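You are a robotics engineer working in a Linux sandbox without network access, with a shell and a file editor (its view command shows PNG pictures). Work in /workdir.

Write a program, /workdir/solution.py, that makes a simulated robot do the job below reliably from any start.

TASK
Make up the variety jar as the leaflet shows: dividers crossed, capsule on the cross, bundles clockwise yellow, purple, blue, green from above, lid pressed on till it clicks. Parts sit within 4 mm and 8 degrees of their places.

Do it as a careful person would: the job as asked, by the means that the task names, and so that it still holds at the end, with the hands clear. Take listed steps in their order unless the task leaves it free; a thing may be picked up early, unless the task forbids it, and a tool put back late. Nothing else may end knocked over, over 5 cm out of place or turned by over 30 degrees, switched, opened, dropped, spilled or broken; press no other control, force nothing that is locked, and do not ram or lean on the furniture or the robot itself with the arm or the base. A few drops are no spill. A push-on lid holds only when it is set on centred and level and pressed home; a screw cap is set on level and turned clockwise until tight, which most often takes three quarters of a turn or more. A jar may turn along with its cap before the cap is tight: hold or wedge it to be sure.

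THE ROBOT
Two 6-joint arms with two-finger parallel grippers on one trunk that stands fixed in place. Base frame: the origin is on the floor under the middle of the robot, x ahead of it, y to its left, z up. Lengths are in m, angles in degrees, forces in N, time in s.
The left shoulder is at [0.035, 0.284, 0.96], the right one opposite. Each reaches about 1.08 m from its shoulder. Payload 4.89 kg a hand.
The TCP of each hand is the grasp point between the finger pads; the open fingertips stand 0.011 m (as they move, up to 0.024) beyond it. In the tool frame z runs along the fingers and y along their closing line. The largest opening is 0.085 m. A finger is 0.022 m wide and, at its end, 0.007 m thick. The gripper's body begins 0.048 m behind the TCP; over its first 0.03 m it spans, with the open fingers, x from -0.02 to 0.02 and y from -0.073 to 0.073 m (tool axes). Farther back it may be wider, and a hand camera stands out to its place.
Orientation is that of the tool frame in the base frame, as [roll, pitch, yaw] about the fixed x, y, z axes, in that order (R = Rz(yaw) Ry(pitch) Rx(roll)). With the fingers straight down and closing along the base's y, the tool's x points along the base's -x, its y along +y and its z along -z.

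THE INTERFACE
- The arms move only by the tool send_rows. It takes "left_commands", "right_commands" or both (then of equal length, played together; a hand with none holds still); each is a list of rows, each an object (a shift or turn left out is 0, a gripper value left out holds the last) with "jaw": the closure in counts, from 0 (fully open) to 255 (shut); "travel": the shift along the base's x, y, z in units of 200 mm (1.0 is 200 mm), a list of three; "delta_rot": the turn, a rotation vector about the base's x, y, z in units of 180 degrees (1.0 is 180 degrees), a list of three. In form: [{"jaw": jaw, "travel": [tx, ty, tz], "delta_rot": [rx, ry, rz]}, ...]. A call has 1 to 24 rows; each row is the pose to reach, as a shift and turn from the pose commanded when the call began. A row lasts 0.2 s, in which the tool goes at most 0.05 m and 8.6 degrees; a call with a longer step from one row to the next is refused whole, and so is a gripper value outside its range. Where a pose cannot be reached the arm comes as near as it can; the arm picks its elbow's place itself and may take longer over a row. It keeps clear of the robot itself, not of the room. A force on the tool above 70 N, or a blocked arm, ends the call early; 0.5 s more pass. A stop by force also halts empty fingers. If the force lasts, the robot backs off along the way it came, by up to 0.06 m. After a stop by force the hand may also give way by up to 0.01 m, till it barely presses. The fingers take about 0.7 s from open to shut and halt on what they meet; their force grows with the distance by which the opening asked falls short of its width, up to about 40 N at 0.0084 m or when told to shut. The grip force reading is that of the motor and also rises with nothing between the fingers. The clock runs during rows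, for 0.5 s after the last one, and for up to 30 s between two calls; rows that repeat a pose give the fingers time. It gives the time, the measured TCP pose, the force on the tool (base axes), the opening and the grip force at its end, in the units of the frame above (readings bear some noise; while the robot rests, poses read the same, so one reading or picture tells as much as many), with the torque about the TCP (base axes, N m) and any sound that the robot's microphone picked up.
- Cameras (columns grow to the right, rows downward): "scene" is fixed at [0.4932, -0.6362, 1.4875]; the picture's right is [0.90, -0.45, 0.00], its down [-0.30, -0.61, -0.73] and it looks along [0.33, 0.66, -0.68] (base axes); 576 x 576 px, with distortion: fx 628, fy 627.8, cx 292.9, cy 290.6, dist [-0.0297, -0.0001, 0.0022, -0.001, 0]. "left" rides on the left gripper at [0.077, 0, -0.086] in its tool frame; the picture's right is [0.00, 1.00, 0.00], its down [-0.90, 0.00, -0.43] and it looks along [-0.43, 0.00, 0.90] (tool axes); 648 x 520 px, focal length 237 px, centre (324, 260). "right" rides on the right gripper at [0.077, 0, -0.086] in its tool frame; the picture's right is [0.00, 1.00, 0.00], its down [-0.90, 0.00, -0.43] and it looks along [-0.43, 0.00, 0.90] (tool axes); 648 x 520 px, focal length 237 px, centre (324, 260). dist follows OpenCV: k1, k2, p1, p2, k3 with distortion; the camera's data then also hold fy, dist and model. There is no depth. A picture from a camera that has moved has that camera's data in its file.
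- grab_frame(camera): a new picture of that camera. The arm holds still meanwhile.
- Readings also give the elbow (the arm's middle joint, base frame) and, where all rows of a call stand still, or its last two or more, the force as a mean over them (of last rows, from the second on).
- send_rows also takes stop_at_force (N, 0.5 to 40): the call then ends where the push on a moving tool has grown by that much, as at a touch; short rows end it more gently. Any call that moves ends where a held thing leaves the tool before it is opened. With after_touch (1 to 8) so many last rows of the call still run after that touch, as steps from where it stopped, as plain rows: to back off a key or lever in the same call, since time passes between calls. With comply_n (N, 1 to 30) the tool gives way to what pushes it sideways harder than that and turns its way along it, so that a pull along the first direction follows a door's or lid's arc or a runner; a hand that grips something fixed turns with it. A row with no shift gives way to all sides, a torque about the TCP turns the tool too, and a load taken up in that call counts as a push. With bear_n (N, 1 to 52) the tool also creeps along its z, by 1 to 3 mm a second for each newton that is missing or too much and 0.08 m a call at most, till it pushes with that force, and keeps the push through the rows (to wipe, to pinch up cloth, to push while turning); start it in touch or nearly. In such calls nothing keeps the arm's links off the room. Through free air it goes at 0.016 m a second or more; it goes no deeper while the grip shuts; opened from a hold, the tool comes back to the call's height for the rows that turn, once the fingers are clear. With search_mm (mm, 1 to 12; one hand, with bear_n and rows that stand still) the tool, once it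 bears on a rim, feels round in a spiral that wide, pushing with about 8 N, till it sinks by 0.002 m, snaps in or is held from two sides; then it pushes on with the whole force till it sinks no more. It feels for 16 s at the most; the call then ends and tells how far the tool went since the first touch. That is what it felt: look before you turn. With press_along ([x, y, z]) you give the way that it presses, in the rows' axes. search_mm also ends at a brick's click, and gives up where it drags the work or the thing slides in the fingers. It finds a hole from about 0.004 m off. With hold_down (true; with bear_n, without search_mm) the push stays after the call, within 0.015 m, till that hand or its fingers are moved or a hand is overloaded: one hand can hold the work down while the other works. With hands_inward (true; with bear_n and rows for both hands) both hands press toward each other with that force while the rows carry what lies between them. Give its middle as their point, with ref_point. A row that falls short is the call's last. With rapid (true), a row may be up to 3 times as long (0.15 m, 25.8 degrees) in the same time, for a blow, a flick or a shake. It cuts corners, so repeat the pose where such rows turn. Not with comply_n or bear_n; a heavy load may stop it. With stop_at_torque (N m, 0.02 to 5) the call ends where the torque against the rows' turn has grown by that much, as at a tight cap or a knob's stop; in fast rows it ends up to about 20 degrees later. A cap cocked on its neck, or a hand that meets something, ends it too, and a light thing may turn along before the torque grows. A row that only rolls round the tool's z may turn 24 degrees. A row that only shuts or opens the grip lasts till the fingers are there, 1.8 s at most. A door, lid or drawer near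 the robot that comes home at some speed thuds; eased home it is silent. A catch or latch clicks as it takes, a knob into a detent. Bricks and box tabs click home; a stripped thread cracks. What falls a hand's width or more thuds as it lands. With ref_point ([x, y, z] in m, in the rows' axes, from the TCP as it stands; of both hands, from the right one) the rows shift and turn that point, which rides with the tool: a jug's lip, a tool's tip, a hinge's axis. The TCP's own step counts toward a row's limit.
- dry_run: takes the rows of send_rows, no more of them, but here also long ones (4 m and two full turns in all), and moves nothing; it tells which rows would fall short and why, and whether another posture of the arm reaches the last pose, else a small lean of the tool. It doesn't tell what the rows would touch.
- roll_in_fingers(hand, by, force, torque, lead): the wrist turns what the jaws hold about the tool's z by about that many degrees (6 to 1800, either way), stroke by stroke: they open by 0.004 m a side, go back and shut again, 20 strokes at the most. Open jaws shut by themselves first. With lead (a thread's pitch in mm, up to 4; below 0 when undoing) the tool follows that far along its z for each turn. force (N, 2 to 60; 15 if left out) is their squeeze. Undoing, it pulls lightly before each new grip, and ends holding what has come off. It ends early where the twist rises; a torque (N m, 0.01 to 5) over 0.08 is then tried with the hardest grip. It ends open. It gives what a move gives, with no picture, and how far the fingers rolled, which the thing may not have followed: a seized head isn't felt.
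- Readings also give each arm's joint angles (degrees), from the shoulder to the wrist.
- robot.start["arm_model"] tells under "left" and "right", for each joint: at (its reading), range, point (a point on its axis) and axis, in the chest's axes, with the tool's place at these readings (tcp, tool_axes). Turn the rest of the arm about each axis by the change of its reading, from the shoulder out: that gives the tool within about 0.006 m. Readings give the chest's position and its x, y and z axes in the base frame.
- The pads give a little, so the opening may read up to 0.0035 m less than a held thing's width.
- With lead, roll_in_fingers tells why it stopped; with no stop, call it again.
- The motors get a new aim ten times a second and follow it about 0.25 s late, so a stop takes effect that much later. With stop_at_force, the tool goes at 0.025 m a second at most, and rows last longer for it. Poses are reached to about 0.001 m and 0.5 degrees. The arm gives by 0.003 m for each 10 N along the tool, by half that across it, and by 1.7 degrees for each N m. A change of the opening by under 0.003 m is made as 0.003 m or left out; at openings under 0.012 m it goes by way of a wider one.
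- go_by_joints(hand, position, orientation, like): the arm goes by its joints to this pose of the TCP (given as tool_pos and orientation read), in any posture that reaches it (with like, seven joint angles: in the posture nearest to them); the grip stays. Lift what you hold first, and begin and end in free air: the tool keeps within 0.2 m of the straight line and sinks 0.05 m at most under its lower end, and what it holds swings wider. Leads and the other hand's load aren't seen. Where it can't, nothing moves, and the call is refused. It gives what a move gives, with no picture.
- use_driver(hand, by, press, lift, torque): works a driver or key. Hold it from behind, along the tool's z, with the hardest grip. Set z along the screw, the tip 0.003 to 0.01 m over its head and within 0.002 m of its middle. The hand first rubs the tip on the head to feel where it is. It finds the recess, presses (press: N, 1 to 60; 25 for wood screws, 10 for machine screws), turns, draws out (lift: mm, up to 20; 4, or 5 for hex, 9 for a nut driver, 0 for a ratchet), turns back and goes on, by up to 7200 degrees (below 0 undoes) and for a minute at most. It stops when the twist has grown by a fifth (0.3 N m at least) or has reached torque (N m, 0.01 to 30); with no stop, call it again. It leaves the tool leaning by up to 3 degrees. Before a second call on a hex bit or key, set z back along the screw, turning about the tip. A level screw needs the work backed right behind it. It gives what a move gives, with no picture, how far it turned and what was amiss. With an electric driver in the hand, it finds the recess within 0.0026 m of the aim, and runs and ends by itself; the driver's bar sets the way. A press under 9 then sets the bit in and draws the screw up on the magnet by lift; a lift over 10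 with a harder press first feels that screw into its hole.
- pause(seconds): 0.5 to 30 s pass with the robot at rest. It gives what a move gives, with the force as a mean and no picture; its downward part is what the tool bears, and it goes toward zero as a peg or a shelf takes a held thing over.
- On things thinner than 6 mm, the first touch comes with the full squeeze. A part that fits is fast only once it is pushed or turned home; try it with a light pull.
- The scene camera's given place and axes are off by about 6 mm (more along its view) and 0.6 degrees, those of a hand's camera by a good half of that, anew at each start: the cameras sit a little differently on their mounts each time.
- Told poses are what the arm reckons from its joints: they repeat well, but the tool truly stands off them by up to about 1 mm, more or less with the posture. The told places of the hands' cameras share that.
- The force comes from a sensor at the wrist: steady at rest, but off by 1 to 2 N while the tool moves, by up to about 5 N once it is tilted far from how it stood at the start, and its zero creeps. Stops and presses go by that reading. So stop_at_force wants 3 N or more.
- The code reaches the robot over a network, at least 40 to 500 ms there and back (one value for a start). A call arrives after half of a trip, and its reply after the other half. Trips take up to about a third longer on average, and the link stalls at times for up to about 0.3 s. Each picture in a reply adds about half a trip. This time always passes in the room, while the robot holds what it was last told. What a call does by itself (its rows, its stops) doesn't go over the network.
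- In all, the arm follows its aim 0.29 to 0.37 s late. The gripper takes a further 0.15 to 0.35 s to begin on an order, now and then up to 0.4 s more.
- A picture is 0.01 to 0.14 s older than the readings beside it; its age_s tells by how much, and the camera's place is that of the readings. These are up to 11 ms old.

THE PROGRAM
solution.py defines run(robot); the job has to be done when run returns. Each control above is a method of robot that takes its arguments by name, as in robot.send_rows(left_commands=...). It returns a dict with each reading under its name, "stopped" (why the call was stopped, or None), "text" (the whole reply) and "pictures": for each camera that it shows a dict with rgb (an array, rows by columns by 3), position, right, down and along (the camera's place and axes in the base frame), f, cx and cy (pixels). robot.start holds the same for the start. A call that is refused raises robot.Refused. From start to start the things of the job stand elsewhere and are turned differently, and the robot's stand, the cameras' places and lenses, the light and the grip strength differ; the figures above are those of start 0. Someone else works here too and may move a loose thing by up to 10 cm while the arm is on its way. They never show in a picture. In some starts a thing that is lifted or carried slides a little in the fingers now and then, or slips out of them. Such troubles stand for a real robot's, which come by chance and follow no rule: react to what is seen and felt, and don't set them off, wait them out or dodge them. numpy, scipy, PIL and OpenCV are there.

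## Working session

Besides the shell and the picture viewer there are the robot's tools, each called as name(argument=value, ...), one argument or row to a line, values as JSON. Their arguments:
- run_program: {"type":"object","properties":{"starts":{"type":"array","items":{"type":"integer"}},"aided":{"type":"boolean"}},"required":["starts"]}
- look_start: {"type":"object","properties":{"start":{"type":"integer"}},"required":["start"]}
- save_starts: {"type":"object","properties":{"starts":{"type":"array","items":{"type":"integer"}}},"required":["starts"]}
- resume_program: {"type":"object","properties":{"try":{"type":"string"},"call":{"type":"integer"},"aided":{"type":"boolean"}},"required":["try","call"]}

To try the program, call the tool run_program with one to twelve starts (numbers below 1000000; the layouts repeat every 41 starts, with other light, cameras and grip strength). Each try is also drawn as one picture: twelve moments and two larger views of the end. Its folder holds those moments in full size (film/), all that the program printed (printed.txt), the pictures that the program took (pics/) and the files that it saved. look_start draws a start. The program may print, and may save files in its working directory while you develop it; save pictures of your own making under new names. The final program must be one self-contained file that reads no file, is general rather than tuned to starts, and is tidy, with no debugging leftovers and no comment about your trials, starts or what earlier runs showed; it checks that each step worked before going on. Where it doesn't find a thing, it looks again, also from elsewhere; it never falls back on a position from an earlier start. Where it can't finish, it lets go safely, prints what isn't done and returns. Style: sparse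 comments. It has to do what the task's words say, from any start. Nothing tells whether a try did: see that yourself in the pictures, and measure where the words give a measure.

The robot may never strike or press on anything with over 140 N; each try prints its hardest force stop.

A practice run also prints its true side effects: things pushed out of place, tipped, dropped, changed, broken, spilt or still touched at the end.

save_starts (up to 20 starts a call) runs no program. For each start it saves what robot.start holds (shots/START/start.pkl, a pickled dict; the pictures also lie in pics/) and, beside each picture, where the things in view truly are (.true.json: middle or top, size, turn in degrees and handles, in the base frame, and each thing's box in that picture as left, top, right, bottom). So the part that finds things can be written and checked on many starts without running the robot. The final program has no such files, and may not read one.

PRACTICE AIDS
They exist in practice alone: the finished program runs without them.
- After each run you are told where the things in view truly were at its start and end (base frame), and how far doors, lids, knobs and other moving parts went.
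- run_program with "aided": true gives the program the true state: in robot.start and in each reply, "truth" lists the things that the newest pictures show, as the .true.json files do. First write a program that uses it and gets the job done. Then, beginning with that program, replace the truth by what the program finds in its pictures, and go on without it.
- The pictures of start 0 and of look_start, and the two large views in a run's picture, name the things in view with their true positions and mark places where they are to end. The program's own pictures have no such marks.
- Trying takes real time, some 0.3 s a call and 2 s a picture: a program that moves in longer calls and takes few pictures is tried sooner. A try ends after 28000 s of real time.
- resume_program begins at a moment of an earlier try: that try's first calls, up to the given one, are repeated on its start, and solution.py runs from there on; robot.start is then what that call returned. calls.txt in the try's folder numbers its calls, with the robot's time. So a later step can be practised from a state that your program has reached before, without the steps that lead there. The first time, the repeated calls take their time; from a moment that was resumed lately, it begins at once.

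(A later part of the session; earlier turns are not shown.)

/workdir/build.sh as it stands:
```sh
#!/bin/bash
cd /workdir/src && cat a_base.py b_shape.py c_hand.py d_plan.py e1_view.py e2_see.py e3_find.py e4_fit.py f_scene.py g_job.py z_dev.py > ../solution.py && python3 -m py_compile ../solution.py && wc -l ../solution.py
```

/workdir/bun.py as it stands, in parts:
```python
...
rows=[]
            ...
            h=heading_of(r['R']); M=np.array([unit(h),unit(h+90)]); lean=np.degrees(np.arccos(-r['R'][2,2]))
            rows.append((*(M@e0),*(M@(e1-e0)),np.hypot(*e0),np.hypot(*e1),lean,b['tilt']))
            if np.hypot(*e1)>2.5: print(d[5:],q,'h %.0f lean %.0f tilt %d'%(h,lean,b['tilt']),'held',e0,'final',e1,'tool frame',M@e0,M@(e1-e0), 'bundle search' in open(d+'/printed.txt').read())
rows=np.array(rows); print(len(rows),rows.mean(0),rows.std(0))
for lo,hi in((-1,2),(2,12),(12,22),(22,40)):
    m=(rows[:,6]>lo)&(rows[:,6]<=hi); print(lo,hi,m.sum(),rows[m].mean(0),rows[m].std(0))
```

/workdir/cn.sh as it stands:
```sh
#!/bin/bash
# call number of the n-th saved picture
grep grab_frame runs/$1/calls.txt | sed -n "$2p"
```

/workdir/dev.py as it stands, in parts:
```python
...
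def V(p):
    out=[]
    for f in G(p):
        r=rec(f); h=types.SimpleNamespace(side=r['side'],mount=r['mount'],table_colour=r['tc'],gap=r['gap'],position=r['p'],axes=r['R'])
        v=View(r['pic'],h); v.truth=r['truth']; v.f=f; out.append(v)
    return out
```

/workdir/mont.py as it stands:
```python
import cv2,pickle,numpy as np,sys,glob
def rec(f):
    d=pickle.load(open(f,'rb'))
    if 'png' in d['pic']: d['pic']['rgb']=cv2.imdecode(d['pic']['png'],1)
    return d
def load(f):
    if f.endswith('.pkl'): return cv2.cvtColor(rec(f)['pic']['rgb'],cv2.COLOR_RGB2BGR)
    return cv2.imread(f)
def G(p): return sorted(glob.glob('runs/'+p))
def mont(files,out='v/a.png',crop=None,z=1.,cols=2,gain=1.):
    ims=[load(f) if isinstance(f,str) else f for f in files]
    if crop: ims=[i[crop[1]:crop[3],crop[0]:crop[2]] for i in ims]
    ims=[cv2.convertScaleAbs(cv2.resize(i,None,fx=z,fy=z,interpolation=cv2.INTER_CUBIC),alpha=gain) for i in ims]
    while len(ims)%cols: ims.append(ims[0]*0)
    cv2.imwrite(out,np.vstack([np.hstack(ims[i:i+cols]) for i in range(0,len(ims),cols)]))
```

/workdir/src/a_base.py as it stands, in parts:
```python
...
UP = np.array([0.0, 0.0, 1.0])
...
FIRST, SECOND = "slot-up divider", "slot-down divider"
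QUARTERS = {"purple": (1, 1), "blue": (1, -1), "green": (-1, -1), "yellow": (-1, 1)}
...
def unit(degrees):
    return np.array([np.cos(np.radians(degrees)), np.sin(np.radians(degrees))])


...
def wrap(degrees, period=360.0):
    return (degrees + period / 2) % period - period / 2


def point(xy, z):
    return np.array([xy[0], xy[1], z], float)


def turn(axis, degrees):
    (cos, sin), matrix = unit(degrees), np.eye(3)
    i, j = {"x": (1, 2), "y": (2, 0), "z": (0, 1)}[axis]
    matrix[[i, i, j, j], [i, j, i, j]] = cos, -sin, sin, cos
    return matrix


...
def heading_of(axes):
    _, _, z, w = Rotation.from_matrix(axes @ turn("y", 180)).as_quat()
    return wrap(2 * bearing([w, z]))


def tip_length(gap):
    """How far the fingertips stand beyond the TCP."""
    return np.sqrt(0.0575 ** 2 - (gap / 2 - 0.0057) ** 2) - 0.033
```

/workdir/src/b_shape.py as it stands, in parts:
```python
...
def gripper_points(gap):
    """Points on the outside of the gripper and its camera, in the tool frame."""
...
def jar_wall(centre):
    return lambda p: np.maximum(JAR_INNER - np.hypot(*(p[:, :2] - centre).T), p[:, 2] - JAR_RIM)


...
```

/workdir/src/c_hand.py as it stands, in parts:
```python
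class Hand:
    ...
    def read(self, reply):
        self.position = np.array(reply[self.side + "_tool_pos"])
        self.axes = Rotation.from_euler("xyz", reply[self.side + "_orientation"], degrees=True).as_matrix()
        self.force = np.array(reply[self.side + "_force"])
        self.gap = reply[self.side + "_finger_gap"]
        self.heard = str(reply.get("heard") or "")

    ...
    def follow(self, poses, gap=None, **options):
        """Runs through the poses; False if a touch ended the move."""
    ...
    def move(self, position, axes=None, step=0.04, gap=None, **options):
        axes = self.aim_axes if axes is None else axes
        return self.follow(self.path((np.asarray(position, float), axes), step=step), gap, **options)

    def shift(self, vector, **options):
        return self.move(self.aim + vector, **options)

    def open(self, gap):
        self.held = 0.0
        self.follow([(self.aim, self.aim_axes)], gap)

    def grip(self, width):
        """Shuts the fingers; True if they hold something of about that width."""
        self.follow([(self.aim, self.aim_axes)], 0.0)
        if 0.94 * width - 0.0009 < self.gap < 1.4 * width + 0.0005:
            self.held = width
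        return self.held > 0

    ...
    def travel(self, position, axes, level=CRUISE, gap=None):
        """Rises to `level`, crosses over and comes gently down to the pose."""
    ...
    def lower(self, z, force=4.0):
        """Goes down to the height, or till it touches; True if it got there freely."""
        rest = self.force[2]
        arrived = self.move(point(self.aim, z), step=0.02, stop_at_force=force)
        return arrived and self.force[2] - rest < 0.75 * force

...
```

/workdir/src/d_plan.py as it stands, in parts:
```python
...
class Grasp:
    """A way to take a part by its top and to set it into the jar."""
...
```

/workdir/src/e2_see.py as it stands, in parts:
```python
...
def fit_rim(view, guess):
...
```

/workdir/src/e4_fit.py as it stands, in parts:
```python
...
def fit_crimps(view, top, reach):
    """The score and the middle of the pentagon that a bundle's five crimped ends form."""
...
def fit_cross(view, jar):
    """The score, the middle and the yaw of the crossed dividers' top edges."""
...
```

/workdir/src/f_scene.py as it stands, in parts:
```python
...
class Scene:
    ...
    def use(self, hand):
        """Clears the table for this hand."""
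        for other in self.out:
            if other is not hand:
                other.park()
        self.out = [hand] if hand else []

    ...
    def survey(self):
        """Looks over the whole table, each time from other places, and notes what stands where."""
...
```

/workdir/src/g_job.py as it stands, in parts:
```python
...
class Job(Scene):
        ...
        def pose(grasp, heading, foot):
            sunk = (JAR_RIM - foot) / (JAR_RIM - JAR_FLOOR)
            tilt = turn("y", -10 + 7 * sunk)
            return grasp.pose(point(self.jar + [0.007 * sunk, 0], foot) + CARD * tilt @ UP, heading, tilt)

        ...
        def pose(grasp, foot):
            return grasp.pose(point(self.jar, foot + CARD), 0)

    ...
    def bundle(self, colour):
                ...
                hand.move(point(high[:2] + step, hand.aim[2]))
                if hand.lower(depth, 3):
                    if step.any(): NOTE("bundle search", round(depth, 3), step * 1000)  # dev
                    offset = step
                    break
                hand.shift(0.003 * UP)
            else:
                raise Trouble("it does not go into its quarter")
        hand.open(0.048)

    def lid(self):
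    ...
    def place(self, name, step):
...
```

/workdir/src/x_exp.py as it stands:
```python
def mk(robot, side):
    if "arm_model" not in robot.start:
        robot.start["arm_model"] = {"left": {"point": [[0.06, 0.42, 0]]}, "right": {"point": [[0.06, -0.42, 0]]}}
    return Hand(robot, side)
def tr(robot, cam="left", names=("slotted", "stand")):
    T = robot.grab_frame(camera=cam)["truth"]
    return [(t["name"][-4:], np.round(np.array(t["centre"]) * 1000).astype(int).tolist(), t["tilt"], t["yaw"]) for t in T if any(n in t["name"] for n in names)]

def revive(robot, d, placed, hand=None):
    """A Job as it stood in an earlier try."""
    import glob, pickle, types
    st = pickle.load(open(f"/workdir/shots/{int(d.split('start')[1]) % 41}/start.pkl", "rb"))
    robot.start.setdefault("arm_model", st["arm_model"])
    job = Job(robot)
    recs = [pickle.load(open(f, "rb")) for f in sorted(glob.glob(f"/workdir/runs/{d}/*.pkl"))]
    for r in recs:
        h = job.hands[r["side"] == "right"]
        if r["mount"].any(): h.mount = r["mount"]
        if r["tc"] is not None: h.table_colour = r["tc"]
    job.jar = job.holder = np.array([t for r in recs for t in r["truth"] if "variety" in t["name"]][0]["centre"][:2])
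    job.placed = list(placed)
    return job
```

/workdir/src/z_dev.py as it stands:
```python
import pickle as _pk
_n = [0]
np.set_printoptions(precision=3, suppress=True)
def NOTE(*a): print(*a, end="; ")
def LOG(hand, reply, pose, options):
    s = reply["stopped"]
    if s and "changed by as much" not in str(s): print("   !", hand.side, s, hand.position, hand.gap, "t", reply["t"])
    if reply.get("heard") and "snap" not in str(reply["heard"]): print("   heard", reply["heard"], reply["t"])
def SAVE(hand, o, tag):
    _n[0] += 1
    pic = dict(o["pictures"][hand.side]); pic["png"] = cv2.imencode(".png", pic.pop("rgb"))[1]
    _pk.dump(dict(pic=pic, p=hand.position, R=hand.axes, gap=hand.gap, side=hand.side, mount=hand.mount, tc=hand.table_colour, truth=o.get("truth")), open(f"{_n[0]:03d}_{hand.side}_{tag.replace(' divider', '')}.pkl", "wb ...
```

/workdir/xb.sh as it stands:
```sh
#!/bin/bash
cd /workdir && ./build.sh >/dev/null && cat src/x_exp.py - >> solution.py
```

```bash
cd /workdir && ls runs/037_start50/*.pkl | sed 's/.*\///' | sed -n 33,45p | tr '\n' ' '; ./cn.sh 037_start50 35;  ./cn.sh 037_start50 36; grep -c . runs/037_start50/calls.txt; python3 - <<'EOF'
p='/workdir/src/g_job.py'; s=open(p).read()
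s=s.replace('''        hand.open(0.048)
''','''        RELEASE(self, hand)  # dev
''')
open(p,'w').write(s)
EOF
cat >> src/z_dev.py <<'EOF'
def RELEASE(job, hand): hand.open(0.048)
EOF
cat >> src/x_exp.py <<'EOF'

def bundles_in(job, hand):
    T = job.robot.grab_frame(camera=hand.side)["truth"]
    out = []
    for t in T:
        e = np.array(t["centre"][:2]) - job.jar0
        if "small bundle" in t["name"] and np.hypot(*e) < 0.05:
            out.append((tuple(np.sign(e).astype(int).tolist()), np.round((e - 0.022 * np.sign(e)) * 1000).astype(int).tolist(), round(t["centre"][2] * 1000), t["tilt"]))
    return out
def four(robot, d):
    job = revive(robot, d, [FIRST, SECOND, "capsule"]); job.jar0 = job.jar.copy()
    job.survey()
    for c in QUARTERS:
        job.cur = QUARTERS[c]
        job.place(c, partial(job.bundle, c))
    print("\nEND", [b[1] for b in bundles_in(job, job.out[0])])
EOF
```

```text
033_left_grip_capsule.pkl 034_left_near_capsule.pkl 035_left_inside.pkl 036_left_inside.pkl 037_right_inside.pkl 038_right_top_purple.pkl 039_right_pre_purple.pkl 040_right_pre_purple.pkl 041_right_grip_purple.pkl 042_right_over.pkl 043_right_inside.pkl 044_right_top_blue.pkl 045_right_pre_blue.pkl 111 237.3 s grab_frame
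114 241.8 s grab_frame
240
```

```bash
cd /workdir && ./xb.sh <<'EOF'
def RELEASE(job, hand):
    f = hand.force.copy(); g = hand.gap
    a = [b for b in bundles_in(job, hand) if b[0] == job.cur]
    hand.open(g + 0.001)
    b = [b for b in bundles_in(job, hand) if b[0] == job.cur]; g2 = hand.gap
    hand.open(0.048)
    c = [b for b in bundles_in(job, hand) if b[0] == job.cur]
    print(f, g, a, g2, b, c)
def run(robot): four(robot, '037_start50')
EOF
```

```text
(no output)
```

resume_program(
  try="037_start50",
  call=114,
  aided=true,
)

```text
start 50: the program ran to its end; ended at 469 s after 113 calls; force stops 0; side effects: none; picture: runs/038_start50/film.png
truly, at the start (base frame, m): slotted divider middle [0.905, 0.154, 0.798], turned -79.0 degrees; slotted divider middle [0.964, 0.165, 0.798], turned -79.0 degrees; drying capsule middle [0.819, 0.252, 0.752], turned 138.0 degrees; small bundle middle [0.95, -0.41, 0.799], turned -97.0 degrees; small bundle middle [0.849, -0.334, 0.799], turned -85.0 degrees; small bundle middle [0.861, -0.423, 0.799], turned -73.0 degrees; small bundle middle [0.938, -0.321, 0.799], turned -61.0 degrees; knobbed copper lid middle [0.967, 0.442, 0.757], turned -169.0 degrees
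truly, at the end (base frame, m): slotted divider middle [0.876, -0.019, 0.8], turned -89.0 degrees; slotted divider middle [0.876, -0.019, 0.8], turned 0.0 degrees; drying capsule middle [0.876, -0.019, 0.854], turned 90.0 degrees; small bundle middle [0.854, 0.004, 0.805], turned -74.0 degrees; small bundle middle [0.855, -0.044, 0.805], turned -82.0 degrees; small bundle middle [0.897, -0.041, 0.805], turned -61.0 degrees; small bundle middle [0.897, 0.004, 0.805], turned -22.0 degrees; knobbed copper lid middle [0.967, 0.442, 0.757], turned -169.0 degrees; variety jar middle [0.875, -0.02, 0.817], turned -90.0 degrees; leaflet middle [1.13, 0.009, 0.873], turned -90.0 degrees; divider stand middle [0.926, 0.158, 0.755], turned -79.0 degrees; bundle tray middle [0.899, -0.372, 0.748], turned -82.0 degrees
[-0.7  0.2 -0.1] 0.0376 [((1, 1), [1, 2], 858, 0)] 0.0393 [((1, 1), [0, 2], 805, 0)] [((1, 1), [0, 2], 805, 0)]
[-0.7  0.6  0.5] 0.0376 [((1, -1), [0, 0], 857, 0)] 0.0396 [((1, -1), [0, 1], 805, 0)] [((1, -1), [0, 1], 805, 0)]
[-0.5 -0.5 -0.1] 0.0376 [((-1, -1), [0, 1], 856, 0)] 0.0384 [((-1, -1), [2, -2], 805, 0)] [((-1, -1), [2, -2], 805, 0)]
[-0.5  0.4  0.7] 0.0376 [((-1, 1), [1, 1], 856, 0)] 0.0393 [((-1, 1), [1, 2], 805, 0)] [((-1, 1), [1, 2], 805, 0)]

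END [[1, 2], [2, -2], [0, 1], [0, 2]]
```

```bash
cd /workdir && cat > low.py <<'EOF'
from dev import *
shape=gripper_points(0.041); shape=shape[shape[:,2]>-0.04]
wall=jar_wall(np.zeros(2))
for q in ((1,1),(-1,-1)):
  for lean in (0,10,20,30):
    for o in (-0.006,0,0.006):
        out=[]
        for h in (-45,-15,0,15,30,45,60):
            d=0.012
            g=Grasp(None,0,lean,o+d*np.tan(np.radians(lean))/2,d,0.0375)
            for z in np.arange(0.865,0.93,0.001):
                p,R=g.pose(point(0.022*np.array(q),z),h)
                if wall(p+shape@R.T).min()>0.002: break
            out.append(round((z-0.86)*1000))
        print(q,lean,o,out)
EOF
python3 low.py
```

```text
(1, 1) 0 -0.006 [42, 42, 42, 42, 34, 34, 34]
(1, 1) 0 0 [42, 42, 42, 42, 42, 34, 42]
(1, 1) 0 0.006 [42, 42, 42, 42, 42, 42, 42]
(1, 1) 10 -0.006 [44, 44, 42, 40, 40, 32, 40]
(1, 1) 10 0 [44, 44, 44, 42, 40, 40, 40]
(1, 1) 10 0.006 [44, 44, 44, 42, 42, 40, 42]
(1, 1) 20 -0.006 [46, 46, 42, 38, 38, 22, 38]
(1, 1) 20 0 [46, 46, 46, 42, 38, 38, 38]
(1, 1) 20 0.006 [46, 46, 46, 42, 42, 38, 42]
(1, 1) 30 -0.006 [48, 48, 42, 38, 37, 8, 37]
(1, 1) 30 0 [48, 48, 48, 42, 37, 37, 37]
(1, 1) 30 0.006 [48, 48, 48, 48, 42, 37, 42]
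(-1, -1) 0 -0.006 [42, 42, 42, 42, 42, 42, 42]
(-1, -1) 0 0 [42, 42, 42, 42, 42, 34, 42]
(-1, -1) 0 0.006 [42, 42, 42, 42, 34, 34, 34]
(-1, -1) 10 -0.006 [44, 44, 44, 44, 44, 44, 44]
(-1, -1) 10 0 [44, 44, 44, 44, 44, 37, 44]
(-1, -1) 10 0.006 [44, 44, 44, 44, 37, 37, 37]
(-1, -1) 20 -0.006 [46, 46, 46, 46, 46, 46, 46]
(-1, -1) 20 0 [46, 46, 46, 46, 46, 39, 46]
(-1, -1) 20 0.006 [46, 46, 46, 46, 39, 39, 39]
(-1, -1) 30 -0.006 [48, 48, 48, 48, 48, 48, 48]
(-1, -1) 30 0 [48, 48, 48, 48, 48, 42, 48]
(-1, -1) 30 0.006 [48, 48, 48, 48, 42, 38, 42]
```

```bash
cd /workdir && ./xb.sh <<'EOF'
def run(robot):
    job = Job(robot); job.use(job.hands[1]); hand = job.hands[1]
    def truth(near):
        T = [t for t in robot.grab_frame(camera="right")["truth"] if "small bundle" in t["name"]]
        return min(T, key=lambda t: np.linalg.norm(np.subtract(t["centre"][:2], near)))
    jar = np.array([0.775, 0.03])
    g = Grasp(hand, 0, 0, 0, 0.018, 0.0375)
    for depth in (0.004, 0.008, 0.012):
        g2 = replace(g, depth=depth)
        hand.travel(*g2.pose(np.array([0.726, -0.267, 0.854]), 0), gap=0.06); hand.grip(0.03); print(depth, hand.gap); hand.open(0.06)
    hand.move(*g.pose(np.array([0.726, -0.267, 0.854]), 0)); hand.grip(0.0375)
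    hand.travel(*g.pose(point(jar, 1.02), 0), level=1.02)
    for drop, lean, tilt, gap in [(0.05, 0, 0, 0.048)] * 4 + [(0.05, 0, 0, 0.0386)] * 4 + [(0.03, 0, 0, 0.0386)] * 4 + [(0.05, 0, 1, 0.0386)] * 2 + [(0.05, 0, -1, 0.0386)] * 2+ [(0.05, 0, 2, 0.0386)] * 2:
        hand.move(*g.pose(point(jar, 0.86 + drop), 0, turn("x", tilt)), step=0.02)
        a = truth(jar)
        hand.open(gap); hand.open(0.046)
        b = truth(jar)
        print(drop, tilt, gap, a["tilt"], np.round((np.subtract(b["centre"], a["centre"])) * 1000), b["tilt"], b["yaw"] - a["yaw"])
        hand.move(*g.pose(point(b["centre"], 0.90), 0))
        if not hand.lower(hand.aim[2] - 0.036, 4): print("touch", hand.position); 
        if not hand.grip(0.0375): print("miss"); return
        g = replace(g, depth=0.86 - (hand.position[2] - tip_length(0.0375)))
EOF
```

```text
(no output)
```

run_program(
  starts=[0],
  aided=true,
)

```text
start 0: the program ran to its end; ended at 75 s after 48 calls; force stops 0; side effects: gj regular is still touched; picture: runs/039_start0/film.png
truly, at the start (base frame, m): slotted divider middle [0.807, 0.26, 0.798], turned -68.0 degrees; slotted divider middle [0.862, 0.282, 0.798], turned -68.0 degrees; drying capsule middle [0.799, -0.052, 0.752], turned 126.0 degrees; small bundle middle [0.85, -0.297, 0.799], turned -73.0 degrees; small bundle middle [0.726, -0.267, 0.799], turned -61.0 degrees; small bundle middle [0.773, -0.344, 0.799], turned -49.0 degrees; small bundle middle [0.803, -0.22, 0.799], turned -37.0 degrees; knobbed copper lid middle [0.754, 0.448, 0.757], turned 8.0 degrees; variety jar middle [0.775, 0.03, 0.817], turned -90.0 degrees; bundle tray middle [0.788, -0.282, 0.748], turned -58.0 degrees
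truly, at the end (base frame, m): slotted divider middle [0.807, 0.26, 0.798], turned -68.0 degrees; slotted divider middle [0.862, 0.282, 0.798], turned -68.0 degrees; drying capsule middle [0.799, -0.052, 0.752], turned 126.0 degrees; small bundle middle [0.85, -0.297, 0.799], turned -73.0 degrees; small bundle middle [0.776, 0.039, 0.807], turned -57.0 degrees; small bundle middle [0.773, -0.344, 0.799], turned -49.0 degrees; small bundle middle [0.803, -0.22, 0.799], turned -37.0 degrees; knobbed copper lid middle [0.754, 0.448, 0.757], turned 8.0 degrees; variety jar middle [0.775, 0.03, 0.817], turned -90.0 degrees; divider stand middle [0.835, 0.271, 0.755], turned -68.0 degrees; leaflet middle [1.082, -0.01, 0.873], turned -81.0 degrees; bundle tray middle [0.788, -0.282, 0.748], turned -58.0 degrees
0.004 0.0376
0.008 0.0376
0.012 0.0376
0.05 0 0.048 0 [ -1.   1. -50.] 0 7.0
0.05 0 0.048 0 [  0.   0. -50.] 0 -7.0
0.05 0 0.048 0 [  0.   0. -50.] 0 8.0
0.05 0 0.048 0 [  0.   0. -50.] 0 -7.0
miss
```

```bash
cd /workdir && ./xb.sh <<'EOF'
def run(robot):
    job = Job(robot); job.use(job.hands[1]); hand = job.hands[1]
    def truth(near):
        T = [t for t in robot.grab_frame(camera="right")["truth"] if "small bundle" in t["name"]]
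        return min(T, key=lambda t: np.linalg.norm(np.subtract(t["centre"][:2], near)))
    jar = np.array([0.775, 0.03])
    g = Grasp(hand, 0, 0, 0, 0.018, 0.0375)
    hand.travel(*g.pose(np.array([0.726, -0.267, 0.854]), 0), gap=0.06); hand.grip(0.0375)
    hand.travel(*g.pose(point(jar, 1.02), 0), level=1.02)
    for drop, gap in [(0.05, 0.0386), (0.04, 0.0386), (0.03, 0.0386), (0.02, 0.0386), (0.05, 0.046)]:
      out = []
      for k in range(8):
        hand.move(*g.pose(point(jar + 0.003 * unit(45 * k), 0.86 + drop), 0), step=0.02)
        a = truth(jar)
        hand.open(gap); hand.open(0.046)
        b = truth(jar)
        out.append((*np.round((np.subtract(b["centre"], a["centre"])) * 1000)[:2].astype(int).tolist(), int(b["yaw"] - a["yaw"])))
        hand.move(*g.pose(point(b["centre"], 0.885), 0))
        if not hand.lower(hand.aim[2] - 0.021, 4): print("touch", hand.position); 
        if not hand.grip(0.0375): print("miss", hand.gap, truth(jar)); return
        g = replace(g, depth=0.86 - (hand.position[2] - tip_length(0.0375)))
      print(drop, gap, out)
EOF
```

```text
(no output)
```

run_program(
  starts=[41],
  aided=true,
)

```text
start 41: the program ran to its end; ended at 60 s after 38 calls; force stops 0; side effects: gj regular is still touched; picture: runs/040_start41/film.png
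truly, at the start (base frame, m): slotted divider middle [0.807, 0.26, 0.798], turned -68.0 degrees; slotted divider middle [0.862, 0.282, 0.798], turned -68.0 degrees; drying capsule middle [0.799, -0.052, 0.752], turned 126.0 degrees; small bundle middle [0.85, -0.297, 0.799], turned -73.0 degrees; small bundle middle [0.726, -0.267, 0.799], turned -61.0 degrees; small bundle middle [0.773, -0.344, 0.799], turned -49.0 degrees; small bundle middle [0.803, -0.22, 0.799], turned -37.0 degrees; knobbed copper lid middle [0.754, 0.448, 0.757], turned 8.0 degrees; divider stand middle [0.835, 0.271, 0.755], turned -68.0 degrees; bundle tray middle [0.788, -0.282, 0.748], turned -58.0 degrees; variety jar middle [0.775, 0.03, 0.817], turned -90.0 degrees
truly, at the end (base frame, m): slotted divider middle [0.807, 0.26, 0.798], turned -68.0 degrees; slotted divider middle [0.862, 0.282, 0.798], turned -68.0 degrees; drying capsule middle [0.799, -0.052, 0.752], turned 126.0 degrees; small bundle middle [0.85, -0.297, 0.799], turned -73.0 degrees; small bundle middle [0.773, 0.042, 0.807], turned -56.0 degrees; small bundle middle [0.773, -0.344, 0.799], turned -49.0 degrees; small bundle middle [0.803, -0.22, 0.799], turned -37.0 degrees; knobbed copper lid middle [0.754, 0.448, 0.757], turned 8.0 degrees; variety jar middle [0.775, 0.03, 0.817], turned -90.0 degrees; divider stand middle [0.835, 0.271, 0.755], turned -68.0 degrees; leaflet middle [1.082, -0.01, 0.873], turned -81.0 degrees; bundle tray middle [0.788, -0.282, 0.748], turned -58.0 degrees
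miss 0.0 {'name': 'small bundle', 'centre': [0.773, 0.042, 0.807], 'size': [0.038, 0.038, 0.11], 'yaw': -56.0, 'tilt': 10, 'foot_top_z': [0.748, 0.866]}
```

```bash
cd /workdir && python3 - <<'EOF'
s=open('solution.py').read()
s=s.replace('''        hand.move(*g.pose(point(b["centre"], 0.885), 0))
''','''        print(out[-1], a["tilt"], b["tilt"], a["centre"], b["centre"], hand.gap, hand.heard); robot.pause(seconds=1); b = truth(jar); print("  ", b["centre"], b["tilt"], b["yaw"])
        hand.move(*g.pose(point(b["centre"], 0.885), 0))
''')
open('solution.py','w').write(s)
EOF
tail -12 runs/040_start41/calls.txt
```

```text
27 45.2 s send_rows
28 47.0 s send_rows
29 49.4 s send_rows
30 50.9 s send_rows
31 51.2 s grab_frame
32 53.1 s send_rows
33 54.5 s send_rows
34 54.8 s grab_frame
35 56.0 s send_rows
36 57.8 s send_rows
37 59.7 s send_rows
38 60.0 s grab_frame
```

run_program(
  starts=[41],
  aided=true,
)

```text
start 41: the program ran to its end; ended at 68 s after 46 calls; force stops 0; side effects: gj regular is still touched; picture: runs/041_start41/film.png
truly, at the start (base frame, m): slotted divider middle [0.807, 0.26, 0.798], turned -68.0 degrees; slotted divider middle [0.862, 0.282, 0.798], turned -68.0 degrees; drying capsule middle [0.799, -0.052, 0.752], turned 126.0 degrees; small bundle middle [0.85, -0.297, 0.799], turned -73.0 degrees; small bundle middle [0.726, -0.267, 0.799], turned -61.0 degrees; small bundle middle [0.773, -0.344, 0.799], turned -49.0 degrees; small bundle middle [0.803, -0.22, 0.799], turned -37.0 degrees; knobbed copper lid middle [0.754, 0.448, 0.757], turned 8.0 degrees; divider stand middle [0.835, 0.271, 0.755], turned -68.0 degrees; bundle tray middle [0.788, -0.282, 0.748], turned -58.0 degrees; variety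 jar middle [0.775, 0.03, 0.817], turned -90.0 degrees
truly, at the end (base frame, m): slotted divider middle [0.807, 0.26, 0.798], turned -68.0 degrees; slotted divider middle [0.862, 0.282, 0.798], turned -68.0 degrees; drying capsule middle [0.799, -0.052, 0.752], turned 126.0 degrees; small bundle middle [0.85, -0.297, 0.799], turned -73.0 degrees; small bundle middle [0.772, 0.025, 0.807], turned -57.0 degrees; small bundle middle [0.773, -0.344, 0.799], turned -49.0 degrees; small bundle middle [0.803, -0.22, 0.799], turned -37.0 degrees; knobbed copper lid middle [0.754, 0.448, 0.757], turned 8.0 degrees; variety jar middle [0.775, 0.03, 0.817], turned -90.0 degrees; divider stand middle [0.835, 0.271, 0.755], turned -68.0 degrees; leaflet middle [1.082, -0.01, 0.873], turned -81.0 degrees; bundle tray middle [0.788, -0.282, 0.748], turned -58.0 degrees
(0, 0, 5) 1 0 [0.778, 0.03, 0.855] [0.778, 0.03, 0.805] 0.0464 
   [0.778, 0.03, 0.805] 0 -56.0
(0, 0, -2) 0 0 [0.777, 0.032, 0.855] [0.777, 0.032, 0.805] 0.046 
   [0.777, 0.032, 0.805] 0 -58.0
(0, 0, 4) 0 0 [0.775, 0.033, 0.855] [0.775, 0.033, 0.805] 0.046 
   [0.775, 0.033, 0.805] 0 -54.0
(0, 0, -5) 0 0 [0.773, 0.033, 0.855] [0.773, 0.033, 0.805] 0.0464 
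   [0.773, 0.033, 0.805] 0 -59.0
miss 0.0 {'name': 'small bundle', 'centre': [0.772, 0.025, 0.807], 'size': [0.038, 0.038, 0.11], 'yaw': -57.0, 'tilt': 10, 'foot_top_z': [0.748, 0.866]}
```

```bash
cd /workdir && python3 - <<'EOF'
s=open('bun.py').read()
s=s.replace("rows.append((*(M@e0),*(M@(e1-e0)),np.hypot(*e0),np.hypot(*e1),lean,b['tilt']))","Q=np.array([q,[-q[1],q[0]]])/2**.5; rows.append((*(Q@e0),*(Q@(e1-e0)),np.hypot(*e0),np.hypot(*e1),lean,list(QUARTERS.values()).index(tuple(q)),*(e1-e0),jar[0],b['yaw']-c[0]['yaw']))")
s=s.replace("if np.hypot(*e1)>2.5","if 0")
s=s[:s.index('for lo,hi')]+'''
for k in range(4):
    m=rows[:,7]==k; print(k,m.sum(),rows[m].mean(0),rows[m].std(0))
k=np.hypot(rows[:,2],rows[:,3]); print(np.histogram(k,[0,.5,1.2,1.7,2.5,3.5,9])[0])
print(rows[k>2.4][:,[0,1,2,3,6,7,8,9,10,11]])
'''
open('bun2.py','w').write(s)
EOF
python3 bun2.py
```

```text
128 [ 0.34 -0.34 -0.06  0.13  1.31  1.54  5.89  1.5   0.16  0.04  0.79  0.51] [0.73 1.3  0.9  1.19 0.85 0.96 6.15 1.12 0.81 1.25 0.03 4.61]
0 32 [ 0.29 -0.46  0.04  0.22  1.16  1.73  9.9   0.   -0.13  0.19  0.79 -0.47] [0.75 1.25 0.92 1.69 1.03 0.84 7.34 0.   1.11 1.57 0.03 4.58]
1 32 [ 0.15 -0.33  0.    0.22  1.52  1.63  6.99  1.    0.16  0.16  0.79  1.91] [0.63 1.6  1.02 0.96 0.89 1.09 5.09 0.   0.62 1.25 0.03 3.76]
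2 32 [ 0.35 -0.18 -0.04  0.35  1.28  1.33  2.03  2.    0.28 -0.22  0.79 -0.72] [0.79 1.16 0.73 0.95 0.7  0.9  3.59 0.   0.62 1.02 0.03 5.18]
3 32 [ 0.55 -0.38 -0.22 -0.27  1.3   1.47  4.63  3.    0.34  0.03  0.79  1.31] [0.7  1.1  0.87 0.86 0.68 0.96 5.   0.   0.69 1.02 0.03 4.25]
[38 49 18 15  3  5]
[[ 0.   -0.   -2.83  0.    9.9   0.   -2.   -2.    0.78 -1.  ]
 [ 0.   -4.24  0.71  3.54 20.1   0.   -2.    3.    0.78  8.  ]
 [ 0.   -0.    1.41  2.83  0.3   0.   -1.    3.    0.78  2.  ]
 [ 0.71 -3.54 -3.54  3.54 14.8   1.    0.    5.    0.83  8.  ]
 [-1.41  0.    2.12 -3.54  0.36  3.    1.    4.    0.78  6.  ]
 [-0.71 -2.12  1.41 -2.83 15.1   1.   -1.   -3.    0.78 -8.  ]
 [ 1.41 -2.83  0.    5.66 20.5   0.   -4.    4.    0.78 10.  ]
 [-0.71 -0.71  1.41  4.24  9.8   2.    2.   -4.    0.88 -2.  ]]
```

```bash
cd /workdir && grep -n grab runs/038_start50/calls.txt | awk '{print $1}' | cut -d: -f2 | tr '\n' ' '; ls runs/038_start50/*.pkl | sed 's/.*\///' | tr '\n' ' '; python3 -c "import mujoco" 2>&1
```

```text
3 5 8 10 12 14 16 18 20 23 25 27 29 31 33 35 37 40 42 45 48 57 59 62 64 67 70 88 90 92 95 97 100 105 111 114 117 119 122 124 126 128 131 133 136 139 144 146 148 151 153 156 158 161 164 169 171 173 176 178 181 183 186 189 194 196 198 201 203 206 208 211 214 219 221 223 226 227 001_left_survey.pkl 002_left_survey.pkl 003_right_survey.pkl 004_right_survey.pkl 005_right_inside.pkl 006_right_top_purple.pkl 007_right_pre_purple.pkl 008_right_pre_purple.pkl 009_right_grip_purple.pkl 010_right_over.pkl 011_right_inside.pkl 012_right_top_blue.pkl 013_right_pre_blue.pkl 014_right_pre_blue.pkl 015_right_grip_blue.pkl 016_right_over.pkl 017_right_inside.pkl 018_right_top_green.pkl 019_right_pre_green.pkl 020_right_pre_green.pkl 021_right_grip_green.pkl 022_right_over.pkl 023_right_inside.pkl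 024_right_top_yellow.pkl 025_right_pre_yellow.pkl 026_right_pre_yellow.pkl 027_right_grip_yellow.pkl 028_right_over.pkl 029_right_inside.pkl 
```

```bash
cd /workdir && echo 0 > /tmp/cnt && ./xb.sh <<'EOF'
def run(robot):
    import glob
    n = len(glob.glob("/workdir/runs/*_start50")) - 3
    job = revive(robot, '037_start50', []); job.jar0 = job.jar.copy(); hand = job.hands[1]
    d = [(0, -0.001, 0), (0, 0, -0.004), (-0.001, -0.001, 0), (0, 0, 0.006)][n % 4]
    hand.shift(np.array(d))
    a = [b for b in bundles_in(job, hand) if b[0] == (-1, -1)]
    hand.open(0.0386); hand.open(0.046)
    print(n, d, a, bundles_in(job, hand), tr(robot, "right", ("slotted", "variety")))
EOF
ls -d runs/*_start50
```

```text
runs/037_start50
runs/038_start50
```

resume_program(
  try="038_start50",
  call=194,
  aided=true,
)

```text
start 50: the program ran to its end; ended at 412 s after 6 calls; force stops 0; side effects: none; picture: runs/042_start50/film.png
truly, at the start (base frame, m): slotted divider middle [0.905, 0.154, 0.798], turned -79.0 degrees; slotted divider middle [0.964, 0.165, 0.798], turned -79.0 degrees; drying capsule middle [0.819, 0.252, 0.752], turned 138.0 degrees; small bundle middle [0.95, -0.41, 0.799], turned -97.0 degrees; small bundle middle [0.849, -0.334, 0.799], turned -85.0 degrees; small bundle middle [0.861, -0.423, 0.799], turned -73.0 degrees; small bundle middle [0.938, -0.321, 0.799], turned -61.0 degrees; knobbed copper lid middle [0.967, 0.442, 0.757], turned -169.0 degrees
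truly, at the end (base frame, m): slotted divider middle [0.877, -0.019, 0.8], turned -89.0 degrees; slotted divider middle [0.876, -0.019, 0.8], turned 0.0 degrees; drying capsule middle [0.876, -0.019, 0.854], turned 90.0 degrees; small bundle middle [0.95, -0.41, 0.799], turned -97.0 degrees; small bundle middle [0.854, -0.044, 0.805], turned -82.0 degrees; small bundle middle [0.897, -0.041, 0.805], turned -61.0 degrees; small bundle middle [0.897, 0.004, 0.805], turned -22.0 degrees; knobbed copper lid middle [0.967, 0.442, 0.757], turned -169.0 degrees; variety jar middle [0.875, -0.02, 0.817], turned -90.0 degrees; divider stand middle [0.926, 0.158, 0.755], turned -79.0 degrees; leaflet middle [1.13, 0.009, 0.873], turned -90.0 degrees; bundle tray middle [0.899, -0.372, 0.748], turned -82.0 degrees
0 (0, -0.001, 0) [((-1, -1), [0, -1], 856, 0)] [((-1, -1), [1, -2], 805, 0), ((1, -1), [0, 1], 805, 0), ((1, 1), [0, 2], 805, 0)] [('ider', [877, -19, 800], 0, -89.0), ('ider', [876, -19, 800], 180, 0.0), (' jar', [875, -20, 817], 0, -90.0)]
```

resume_program(
  try="038_start50",
  call=194,
  aided=true,
)

```text
start 50: the program ran to its end; ended at 411 s after 6 calls; force stops 0; side effects: none; picture: runs/043_start50/film.png
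truly, at the start (base frame, m): slotted divider middle [0.905, 0.154, 0.798], turned -79.0 degrees; slotted divider middle [0.964, 0.165, 0.798], turned -79.0 degrees; drying capsule middle [0.819, 0.252, 0.752], turned 138.0 degrees; small bundle middle [0.95, -0.41, 0.799], turned -97.0 degrees; small bundle middle [0.849, -0.334, 0.799], turned -85.0 degrees; small bundle middle [0.861, -0.423, 0.799], turned -73.0 degrees; small bundle middle [0.938, -0.321, 0.799], turned -61.0 degrees; knobbed copper lid middle [0.967, 0.442, 0.757], turned -169.0 degrees
truly, at the end (base frame, m): slotted divider middle [0.875, -0.019, 0.8], turned -88.0 degrees; slotted divider middle [0.875, -0.019, 0.8], turned 1.0 degrees; drying capsule middle [0.875, -0.019, 0.854], turned 91.0 degrees; small bundle middle [0.95, -0.41, 0.799], turned -97.0 degrees; small bundle middle [0.853, -0.041, 0.805], turned -82.0 degrees; small bundle middle [0.897, -0.041, 0.805], turned -60.0 degrees; small bundle middle [0.896, 0.005, 0.805], turned -21.0 degrees; knobbed copper lid middle [0.967, 0.442, 0.757], turned -169.0 degrees; variety jar middle [0.875, -0.019, 0.817], turned -89.0 degrees; divider stand middle [0.926, 0.158, 0.755], turned -79.0 degrees; leaflet middle [1.13, 0.009, 0.873], turned -90.0 degrees; bundle tray middle [0.899, -0.372, 0.748], turned -82.0 degrees
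1 (0, 0, -0.004) [((-1, -1), [0, 1], 853, 0)] [((-1, -1), [0, 1], 805, 0), ((1, -1), [0, 1], 805, 0), ((1, 1), [-1, 3], 805, 0)] [('ider', [875, -19, 800], 1, -88.0), ('ider', [875, -19, 800], 180, 1.0), (' jar', [875, -19, 817], 0, -89.0)]
```

resume_program(
  try="038_start50",
  call=194,
  aided=true,
)

```text
start 50: the program ran to its end; ended at 411 s after 6 calls; force stops 0; side effects: none; picture: runs/044_start50/film.png
truly, at the start (base frame, m): slotted divider middle [0.905, 0.154, 0.798], turned -79.0 degrees; slotted divider middle [0.964, 0.165, 0.798], turned -79.0 degrees; drying capsule middle [0.819, 0.252, 0.752], turned 138.0 degrees; small bundle middle [0.95, -0.41, 0.799], turned -97.0 degrees; small bundle middle [0.849, -0.334, 0.799], turned -85.0 degrees; small bundle middle [0.861, -0.423, 0.799], turned -73.0 degrees; small bundle middle [0.938, -0.321, 0.799], turned -61.0 degrees; knobbed copper lid middle [0.967, 0.442, 0.757], turned -169.0 degrees
truly, at the end (base frame, m): slotted divider middle [0.876, -0.019, 0.8], turned -89.0 degrees; slotted divider middle [0.876, -0.019, 0.8], turned 0.0 degrees; drying capsule middle [0.876, -0.019, 0.854], turned 90.0 degrees; small bundle middle [0.95, -0.41, 0.799], turned -97.0 degrees; small bundle middle [0.853, -0.043, 0.805], turned -83.0 degrees; small bundle middle [0.897, -0.041, 0.805], turned -61.0 degrees; small bundle middle [0.897, 0.004, 0.805], turned -22.0 degrees; knobbed copper lid middle [0.967, 0.442, 0.757], turned -169.0 degrees; variety jar middle [0.875, -0.02, 0.817], turned -90.0 degrees; divider stand middle [0.926, 0.158, 0.755], turned -79.0 degrees; leaflet middle [1.13, 0.009, 0.873], turned -90.0 degrees; bundle tray middle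 [0.899, -0.372, 0.748], turned -82.0 degrees
2 (-0.001, -0.001, 0) [((-1, -1), [-1, 0], 856, 0)] [((-1, -1), [0, -1], 805, 0), ((1, -1), [0, 1], 805, 0), ((1, 1), [0, 2], 805, 0)] [('ider', [876, -19, 800], 0, -89.0), ('ider', [876, -19, 800], 180, 0.0), (' jar', [875, -20, 817], 0, -90.0)]
```

```bash
cd /workdir && cat > sl.py <<'EOF'
from dev import *
out=[]
for f in sorted(glob.glob('runs/0[123]*/*_over.pkl')):
    r=pickle.load(open(f,'rb')); T=r['truth'] or []
    for t in T:
        if np.linalg.norm(np.subtract(t['centre'],r['p']))<0.09 and t['centre'][2]>0.9 and 'jar' not in t['name']:
            tip=r['p']+tip_length(r['gap'])*r['R'][:,2]
            e=np.array(t['centre'])-tip; h=heading_of(r['R'])
            out.append((t['name'][:7],f[5:-9],round(e[2]*1000),round(e[:2]@unit(h)*1000),t['tilt']))
import collections
for n in set(o[0] for o in out):
    print(n,sorted(collections.Counter((o[2],o[4]) for o in out if o[0]==n).items()))
EOF
python3 sl.py
```

```text
knobbed [((0, 0), 11), ((1, 0), 18), ((2, 0), 1), ((7, 0), 2)]
slotted [((-42, 12), 1), ((-40, 12), 1), ((-39, 11), 1), ((-39, 179), 1), ((-38, 180), 1), ((-37, 11), 1), ((-37, 179), 1), ((-36, 11), 4), ((-36, 12), 2), ((-36, 179), 1), ((-35, 11), 17), ((-35, 12), 6), ((-35, 180), 10), ((-34, 11), 3), ((-34, 12), 4), ((-34, 180), 1), ((-33, 180), 1), ((-31, 180), 1), ((-30, 179), 1), ((-28, 180), 2), ((-27, 180), 2), ((-26, 179), 1), ((-26, 180), 20), ((-25, 180), 4)]
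small b [((-43, 0), 1), ((-42, 1), 1), ((-41, 0), 1), ((-40, 0), 1), ((-39, 0), 3), ((-38, 0), 26), ((-38, 1), 6), ((-37, 0), 63), ((-37, 1), 20), ((-36, 0), 9), ((-36, 1), 1)]
```

```bash
cd /workdir && ./xb.sh <<'EOF'
def run(robot):
    job = revive(robot, '037_start50', []); job.jar0 = job.jar.copy(); hand = job.hands[1]
    def g():
        T = robot.grab_frame(camera="right")["truth"]
        return [(np.round((np.subtract(t["centre"][:2], job.jar0)) * 1000).astype(int).tolist(), t["tilt"], t["yaw"]) for t in T if "small bundle" in t["name"] and t["centre"][0] < 0.87 and abs(t["centre"][1] + 0.04) < 0.02]
    hand.open(0.0)
    def push(off, d, twist, N):
        c = job.jar0 + np.array(g()[0][0]) / 1000
        grasp = Grasp(hand, 0, 0, 0, 0, 0.0)
        p, R = grasp.pose(point(c + off, 0.86), 0 if twist == 0 else 0)
        hand.move(point(p, 0.92), R); hand.move(p + 0.006 * UP)
        hand.lower(p[2] - 0.005, 4)
        p = hand.aim
        hand.follow([(p + point(d, 0) * t, turn("z", twist * t) @ R) for t in np.linspace(0, 1, 8)], bear_n=N)
        mid = g(); f = hand.force
        hand.shift(0.012 * UP)
        print(off, d, twist, N, mid, f, g())
    print(g())
    push(np.array([0.004, -0.004]), np.array([0, 0.005]), 0, 6)
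    push(np.array([0.004, -0.004]), np.array([0, 0.005]), 0, 15)
    push(np.array([0.008, 0.0]), np.array([0, 0.0]), -20, 6)
    push(np.array([0.008, 0.0]), np.array([0, 0.0]), 20, 6)
EOF
```

```text
(no output)
```

resume_program(
  try="042_start50",
  call=200,
  aided=true,
)

```text
start 50: the program crashed; ended at 434 s after 17 calls; force stops 0; side effects: none; picture: runs/045_start50/film.png
truly, at the start (base frame, m): slotted divider middle [0.905, 0.154, 0.798], turned -79.0 degrees; slotted divider middle [0.964, 0.165, 0.798], turned -79.0 degrees; drying capsule middle [0.819, 0.252, 0.752], turned 138.0 degrees; small bundle middle [0.95, -0.41, 0.799], turned -97.0 degrees; small bundle middle [0.849, -0.334, 0.799], turned -85.0 degrees; small bundle middle [0.861, -0.423, 0.799], turned -73.0 degrees; small bundle middle [0.938, -0.321, 0.799], turned -61.0 degrees; knobbed copper lid middle [0.967, 0.442, 0.757], turned -169.0 degrees
truly, at the end (base frame, m): slotted divider middle [0.877, -0.018, 0.8], turned -90.0 degrees; slotted divider middle [0.877, -0.018, 0.8], turned 0.0 degrees; drying capsule middle [0.877, -0.018, 0.854], turned 90.0 degrees; small bundle middle [0.95, -0.41, 0.799], turned -97.0 degrees; small bundle middle [0.854, -0.043, 0.805], turned -83.0 degrees; small bundle middle [0.898, -0.04, 0.805], turned -61.0 degrees; small bundle middle [0.898, 0.005, 0.805], turned -22.0 degrees; knobbed copper lid middle [0.967, 0.442, 0.757], turned -169.0 degrees; variety jar middle [0.876, -0.019, 0.817], turned -90.0 degrees; divider stand middle [0.926, 0.158, 0.755], turned -79.0 degrees; leaflet middle [1.13, 0.009, 0.873], turned -90.0 degrees; bundle tray middle [0.899, -0.372, 0.748], turned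 -82.0 degrees
[([-21, -24], 0, -82.0)]
[ 0.004 -0.004] [0.    0.005] 0 6 [([-21, -22], 2, -83.0)] [-0.6 -1.   5.7] [([-21, -24], 0, -83.0)]
Traceback (most recent call last):
  File "solution.py", line 1345, in run
    push(np.array([0.004, -0.004]), np.array([0, 0.005]), 0, 15)
    ~~~~^^^^^^^^^^^^^^^^^^^^^^^^^^^^^^^^^^^^^^^^^^^^^^^^^^^^^^^^
  File "solution.py", line 1341, in push
    hand.shift(0.012 * UP)
    ~~~~~~~~~~^^^^^^^^^^^^
  File "solution.py", line 238, in shift
    return self.move(self.aim + vector, **options)
           ~~~~~~~~~^^^^^^^^^^^^^^^^^^^^^^^^^^^^^^
  File "solution.py", line 235, in move
    return self.follow(self.path((np.asarray(position, float), axes), step=step), gap, **options)
           ~~~~~~~~~~~^^^^^^^^^^^^^^^^^^^^^^^^^^^^^^^^^^^^^^^^^^^^^^^^^^^^^^^^^^^^^^^^^^^^^^^^^^^
  File "solution.py", line 217, in follow
    raise Trouble("the arm fell short")
<run_path>.Trouble: the arm fell short
```

```bash
cd /workdir && python3 - <<'EOF'
s=open('solution.py').read()
s=s.replace("        hand.shift(0.012 * UP)\n        print(off","        hand.aim = hand.position\n        hand.shift(0.012 * UP)\n        print(off")
s=s.replace('''    push(np.array([0.004, -0.004]), np.array([0, 0.005]), 0, 6)
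    push(np.array([0.004, -0.004]), np.array([0, 0.005]), 0, 15)
''','')
s=s.replace("np.array([0.008, 0.0])","np.array([0.012, -0.004])")
s+='''    push(np.array([0.012, -0.004]), np.array([0, 0.0]), -20, 3)
'''
open('solution.py','w').write(s)
EOF
```

```text
(no output)
```

resume_program(
  try="042_start50",
  call=200,
  aided=true,
)

```text
start 50: the program ran to its end; ended at 445 s after 26 calls; force stops 0; side effects: none; picture: runs/046_start50/film.png
truly, at the start (base frame, m): slotted divider middle [0.905, 0.154, 0.798], turned -79.0 degrees; slotted divider middle [0.964, 0.165, 0.798], turned -79.0 degrees; drying capsule middle [0.819, 0.252, 0.752], turned 138.0 degrees; small bundle middle [0.95, -0.41, 0.799], turned -97.0 degrees; small bundle middle [0.849, -0.334, 0.799], turned -85.0 degrees; small bundle middle [0.861, -0.423, 0.799], turned -73.0 degrees; small bundle middle [0.938, -0.321, 0.799], turned -61.0 degrees; knobbed copper lid middle [0.967, 0.442, 0.757], turned -169.0 degrees
truly, at the end (base frame, m): slotted divider middle [0.877, -0.019, 0.8], turned -89.0 degrees; slotted divider middle [0.877, -0.019, 0.8], turned 0.0 degrees; drying capsule middle [0.877, -0.019, 0.854], turned 90.0 degrees; small bundle middle [0.95, -0.41, 0.799], turned -97.0 degrees; small bundle middle [0.856, -0.04, 0.805], turned -97.0 degrees; small bundle middle [0.898, -0.041, 0.805], turned -61.0 degrees; small bundle middle [0.897, 0.005, 0.805], turned -22.0 degrees; knobbed copper lid middle [0.967, 0.442, 0.757], turned -169.0 degrees; variety jar middle [0.876, -0.02, 0.817], turned -90.0 degrees; divider stand middle [0.926, 0.158, 0.755], turned -79.0 degrees; leaflet middle [1.13, 0.009, 0.873], turned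 -90.0 degrees; bundle tray middle [0.899, -0.372, 0.748], turned -82.0 degrees
[([-21, -24], 0, -82.0)]
[ 0.012 -0.004] [0. 0.] -20 6 [([-19, -19], 0, -99.0)] [-1.4 -0.5  7.4] [([-19, -19], 0, -99.0)]
[ 0.012 -0.004] [0. 0.] 20 6 [([-19, -23], 0, -84.0)] [-0.5 -0.5  5.9] [([-19, -23], 0, -84.0)]
[ 0.012 -0.004] [0. 0.] -20 3 [([-19, -20], 0, -97.0)] [-0.6 -0.3  3.5] [([-19, -20], 0, -97.0)]
```

```bash
cd /workdir && cat > acc.py <<'EOF'
from dev import *
E=[];C=[]
for v in V('03[37]_*/*inside*'):
    if v.eye[2]>1.06: continue
    T=v.truth
    jt=[t for t in T if 'variety' in t['name']]
    if not jt: continue
    J=np.array(jt[0]['centre'][:2]); jar=fit_rim(v,J)
    B=[t for t in T if 'small bundle' in t['name'] and np.linalg.norm(t['centre'][:2]-J)<0.05]
    for t in B:
        q=np.sign(t['centre'][:2]-J)
        s,m=fit_crimps(v,point(jar+0.022*q,0.86),0.006)
        e=((m-jar)-(t['centre'][:2]-J))*1000
        E.append((*e,e@q/2**.5,np.hypot(*e)))
    D=[t for t in T if 'slotted' in t['name'] and np.linalg.norm(t['centre'][:2]-J)<0.05]
    if len(D)==2:
        s,m,y=fit_cross(v,jar); C.append((*((m-jar-np.mean([t['centre'][:2] for t in D],0)+J)*1000), y-np.mean([wrap(t['yaw'],90) for t in D]),s))
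E=np.array(E);C=np.array(C);print(len(E),E.mean(0),E.std(0),E.max(0)); print(C.mean(0),C.std(0),abs(C).max(0),C.min(0))
EOF
python3 acc.py
```

```text
224 [ 0.13 -0.16  0.15  0.6 ] [0.5  0.39 0.43 0.28] [1.4 1.2 1.2 1.4]
[0.29 0.03 0.02 0.47] [0.52 0.37 0.27 0.07] [1.6  1.   1.   0.69] [-0.7  -0.7  -1.    0.33]
```

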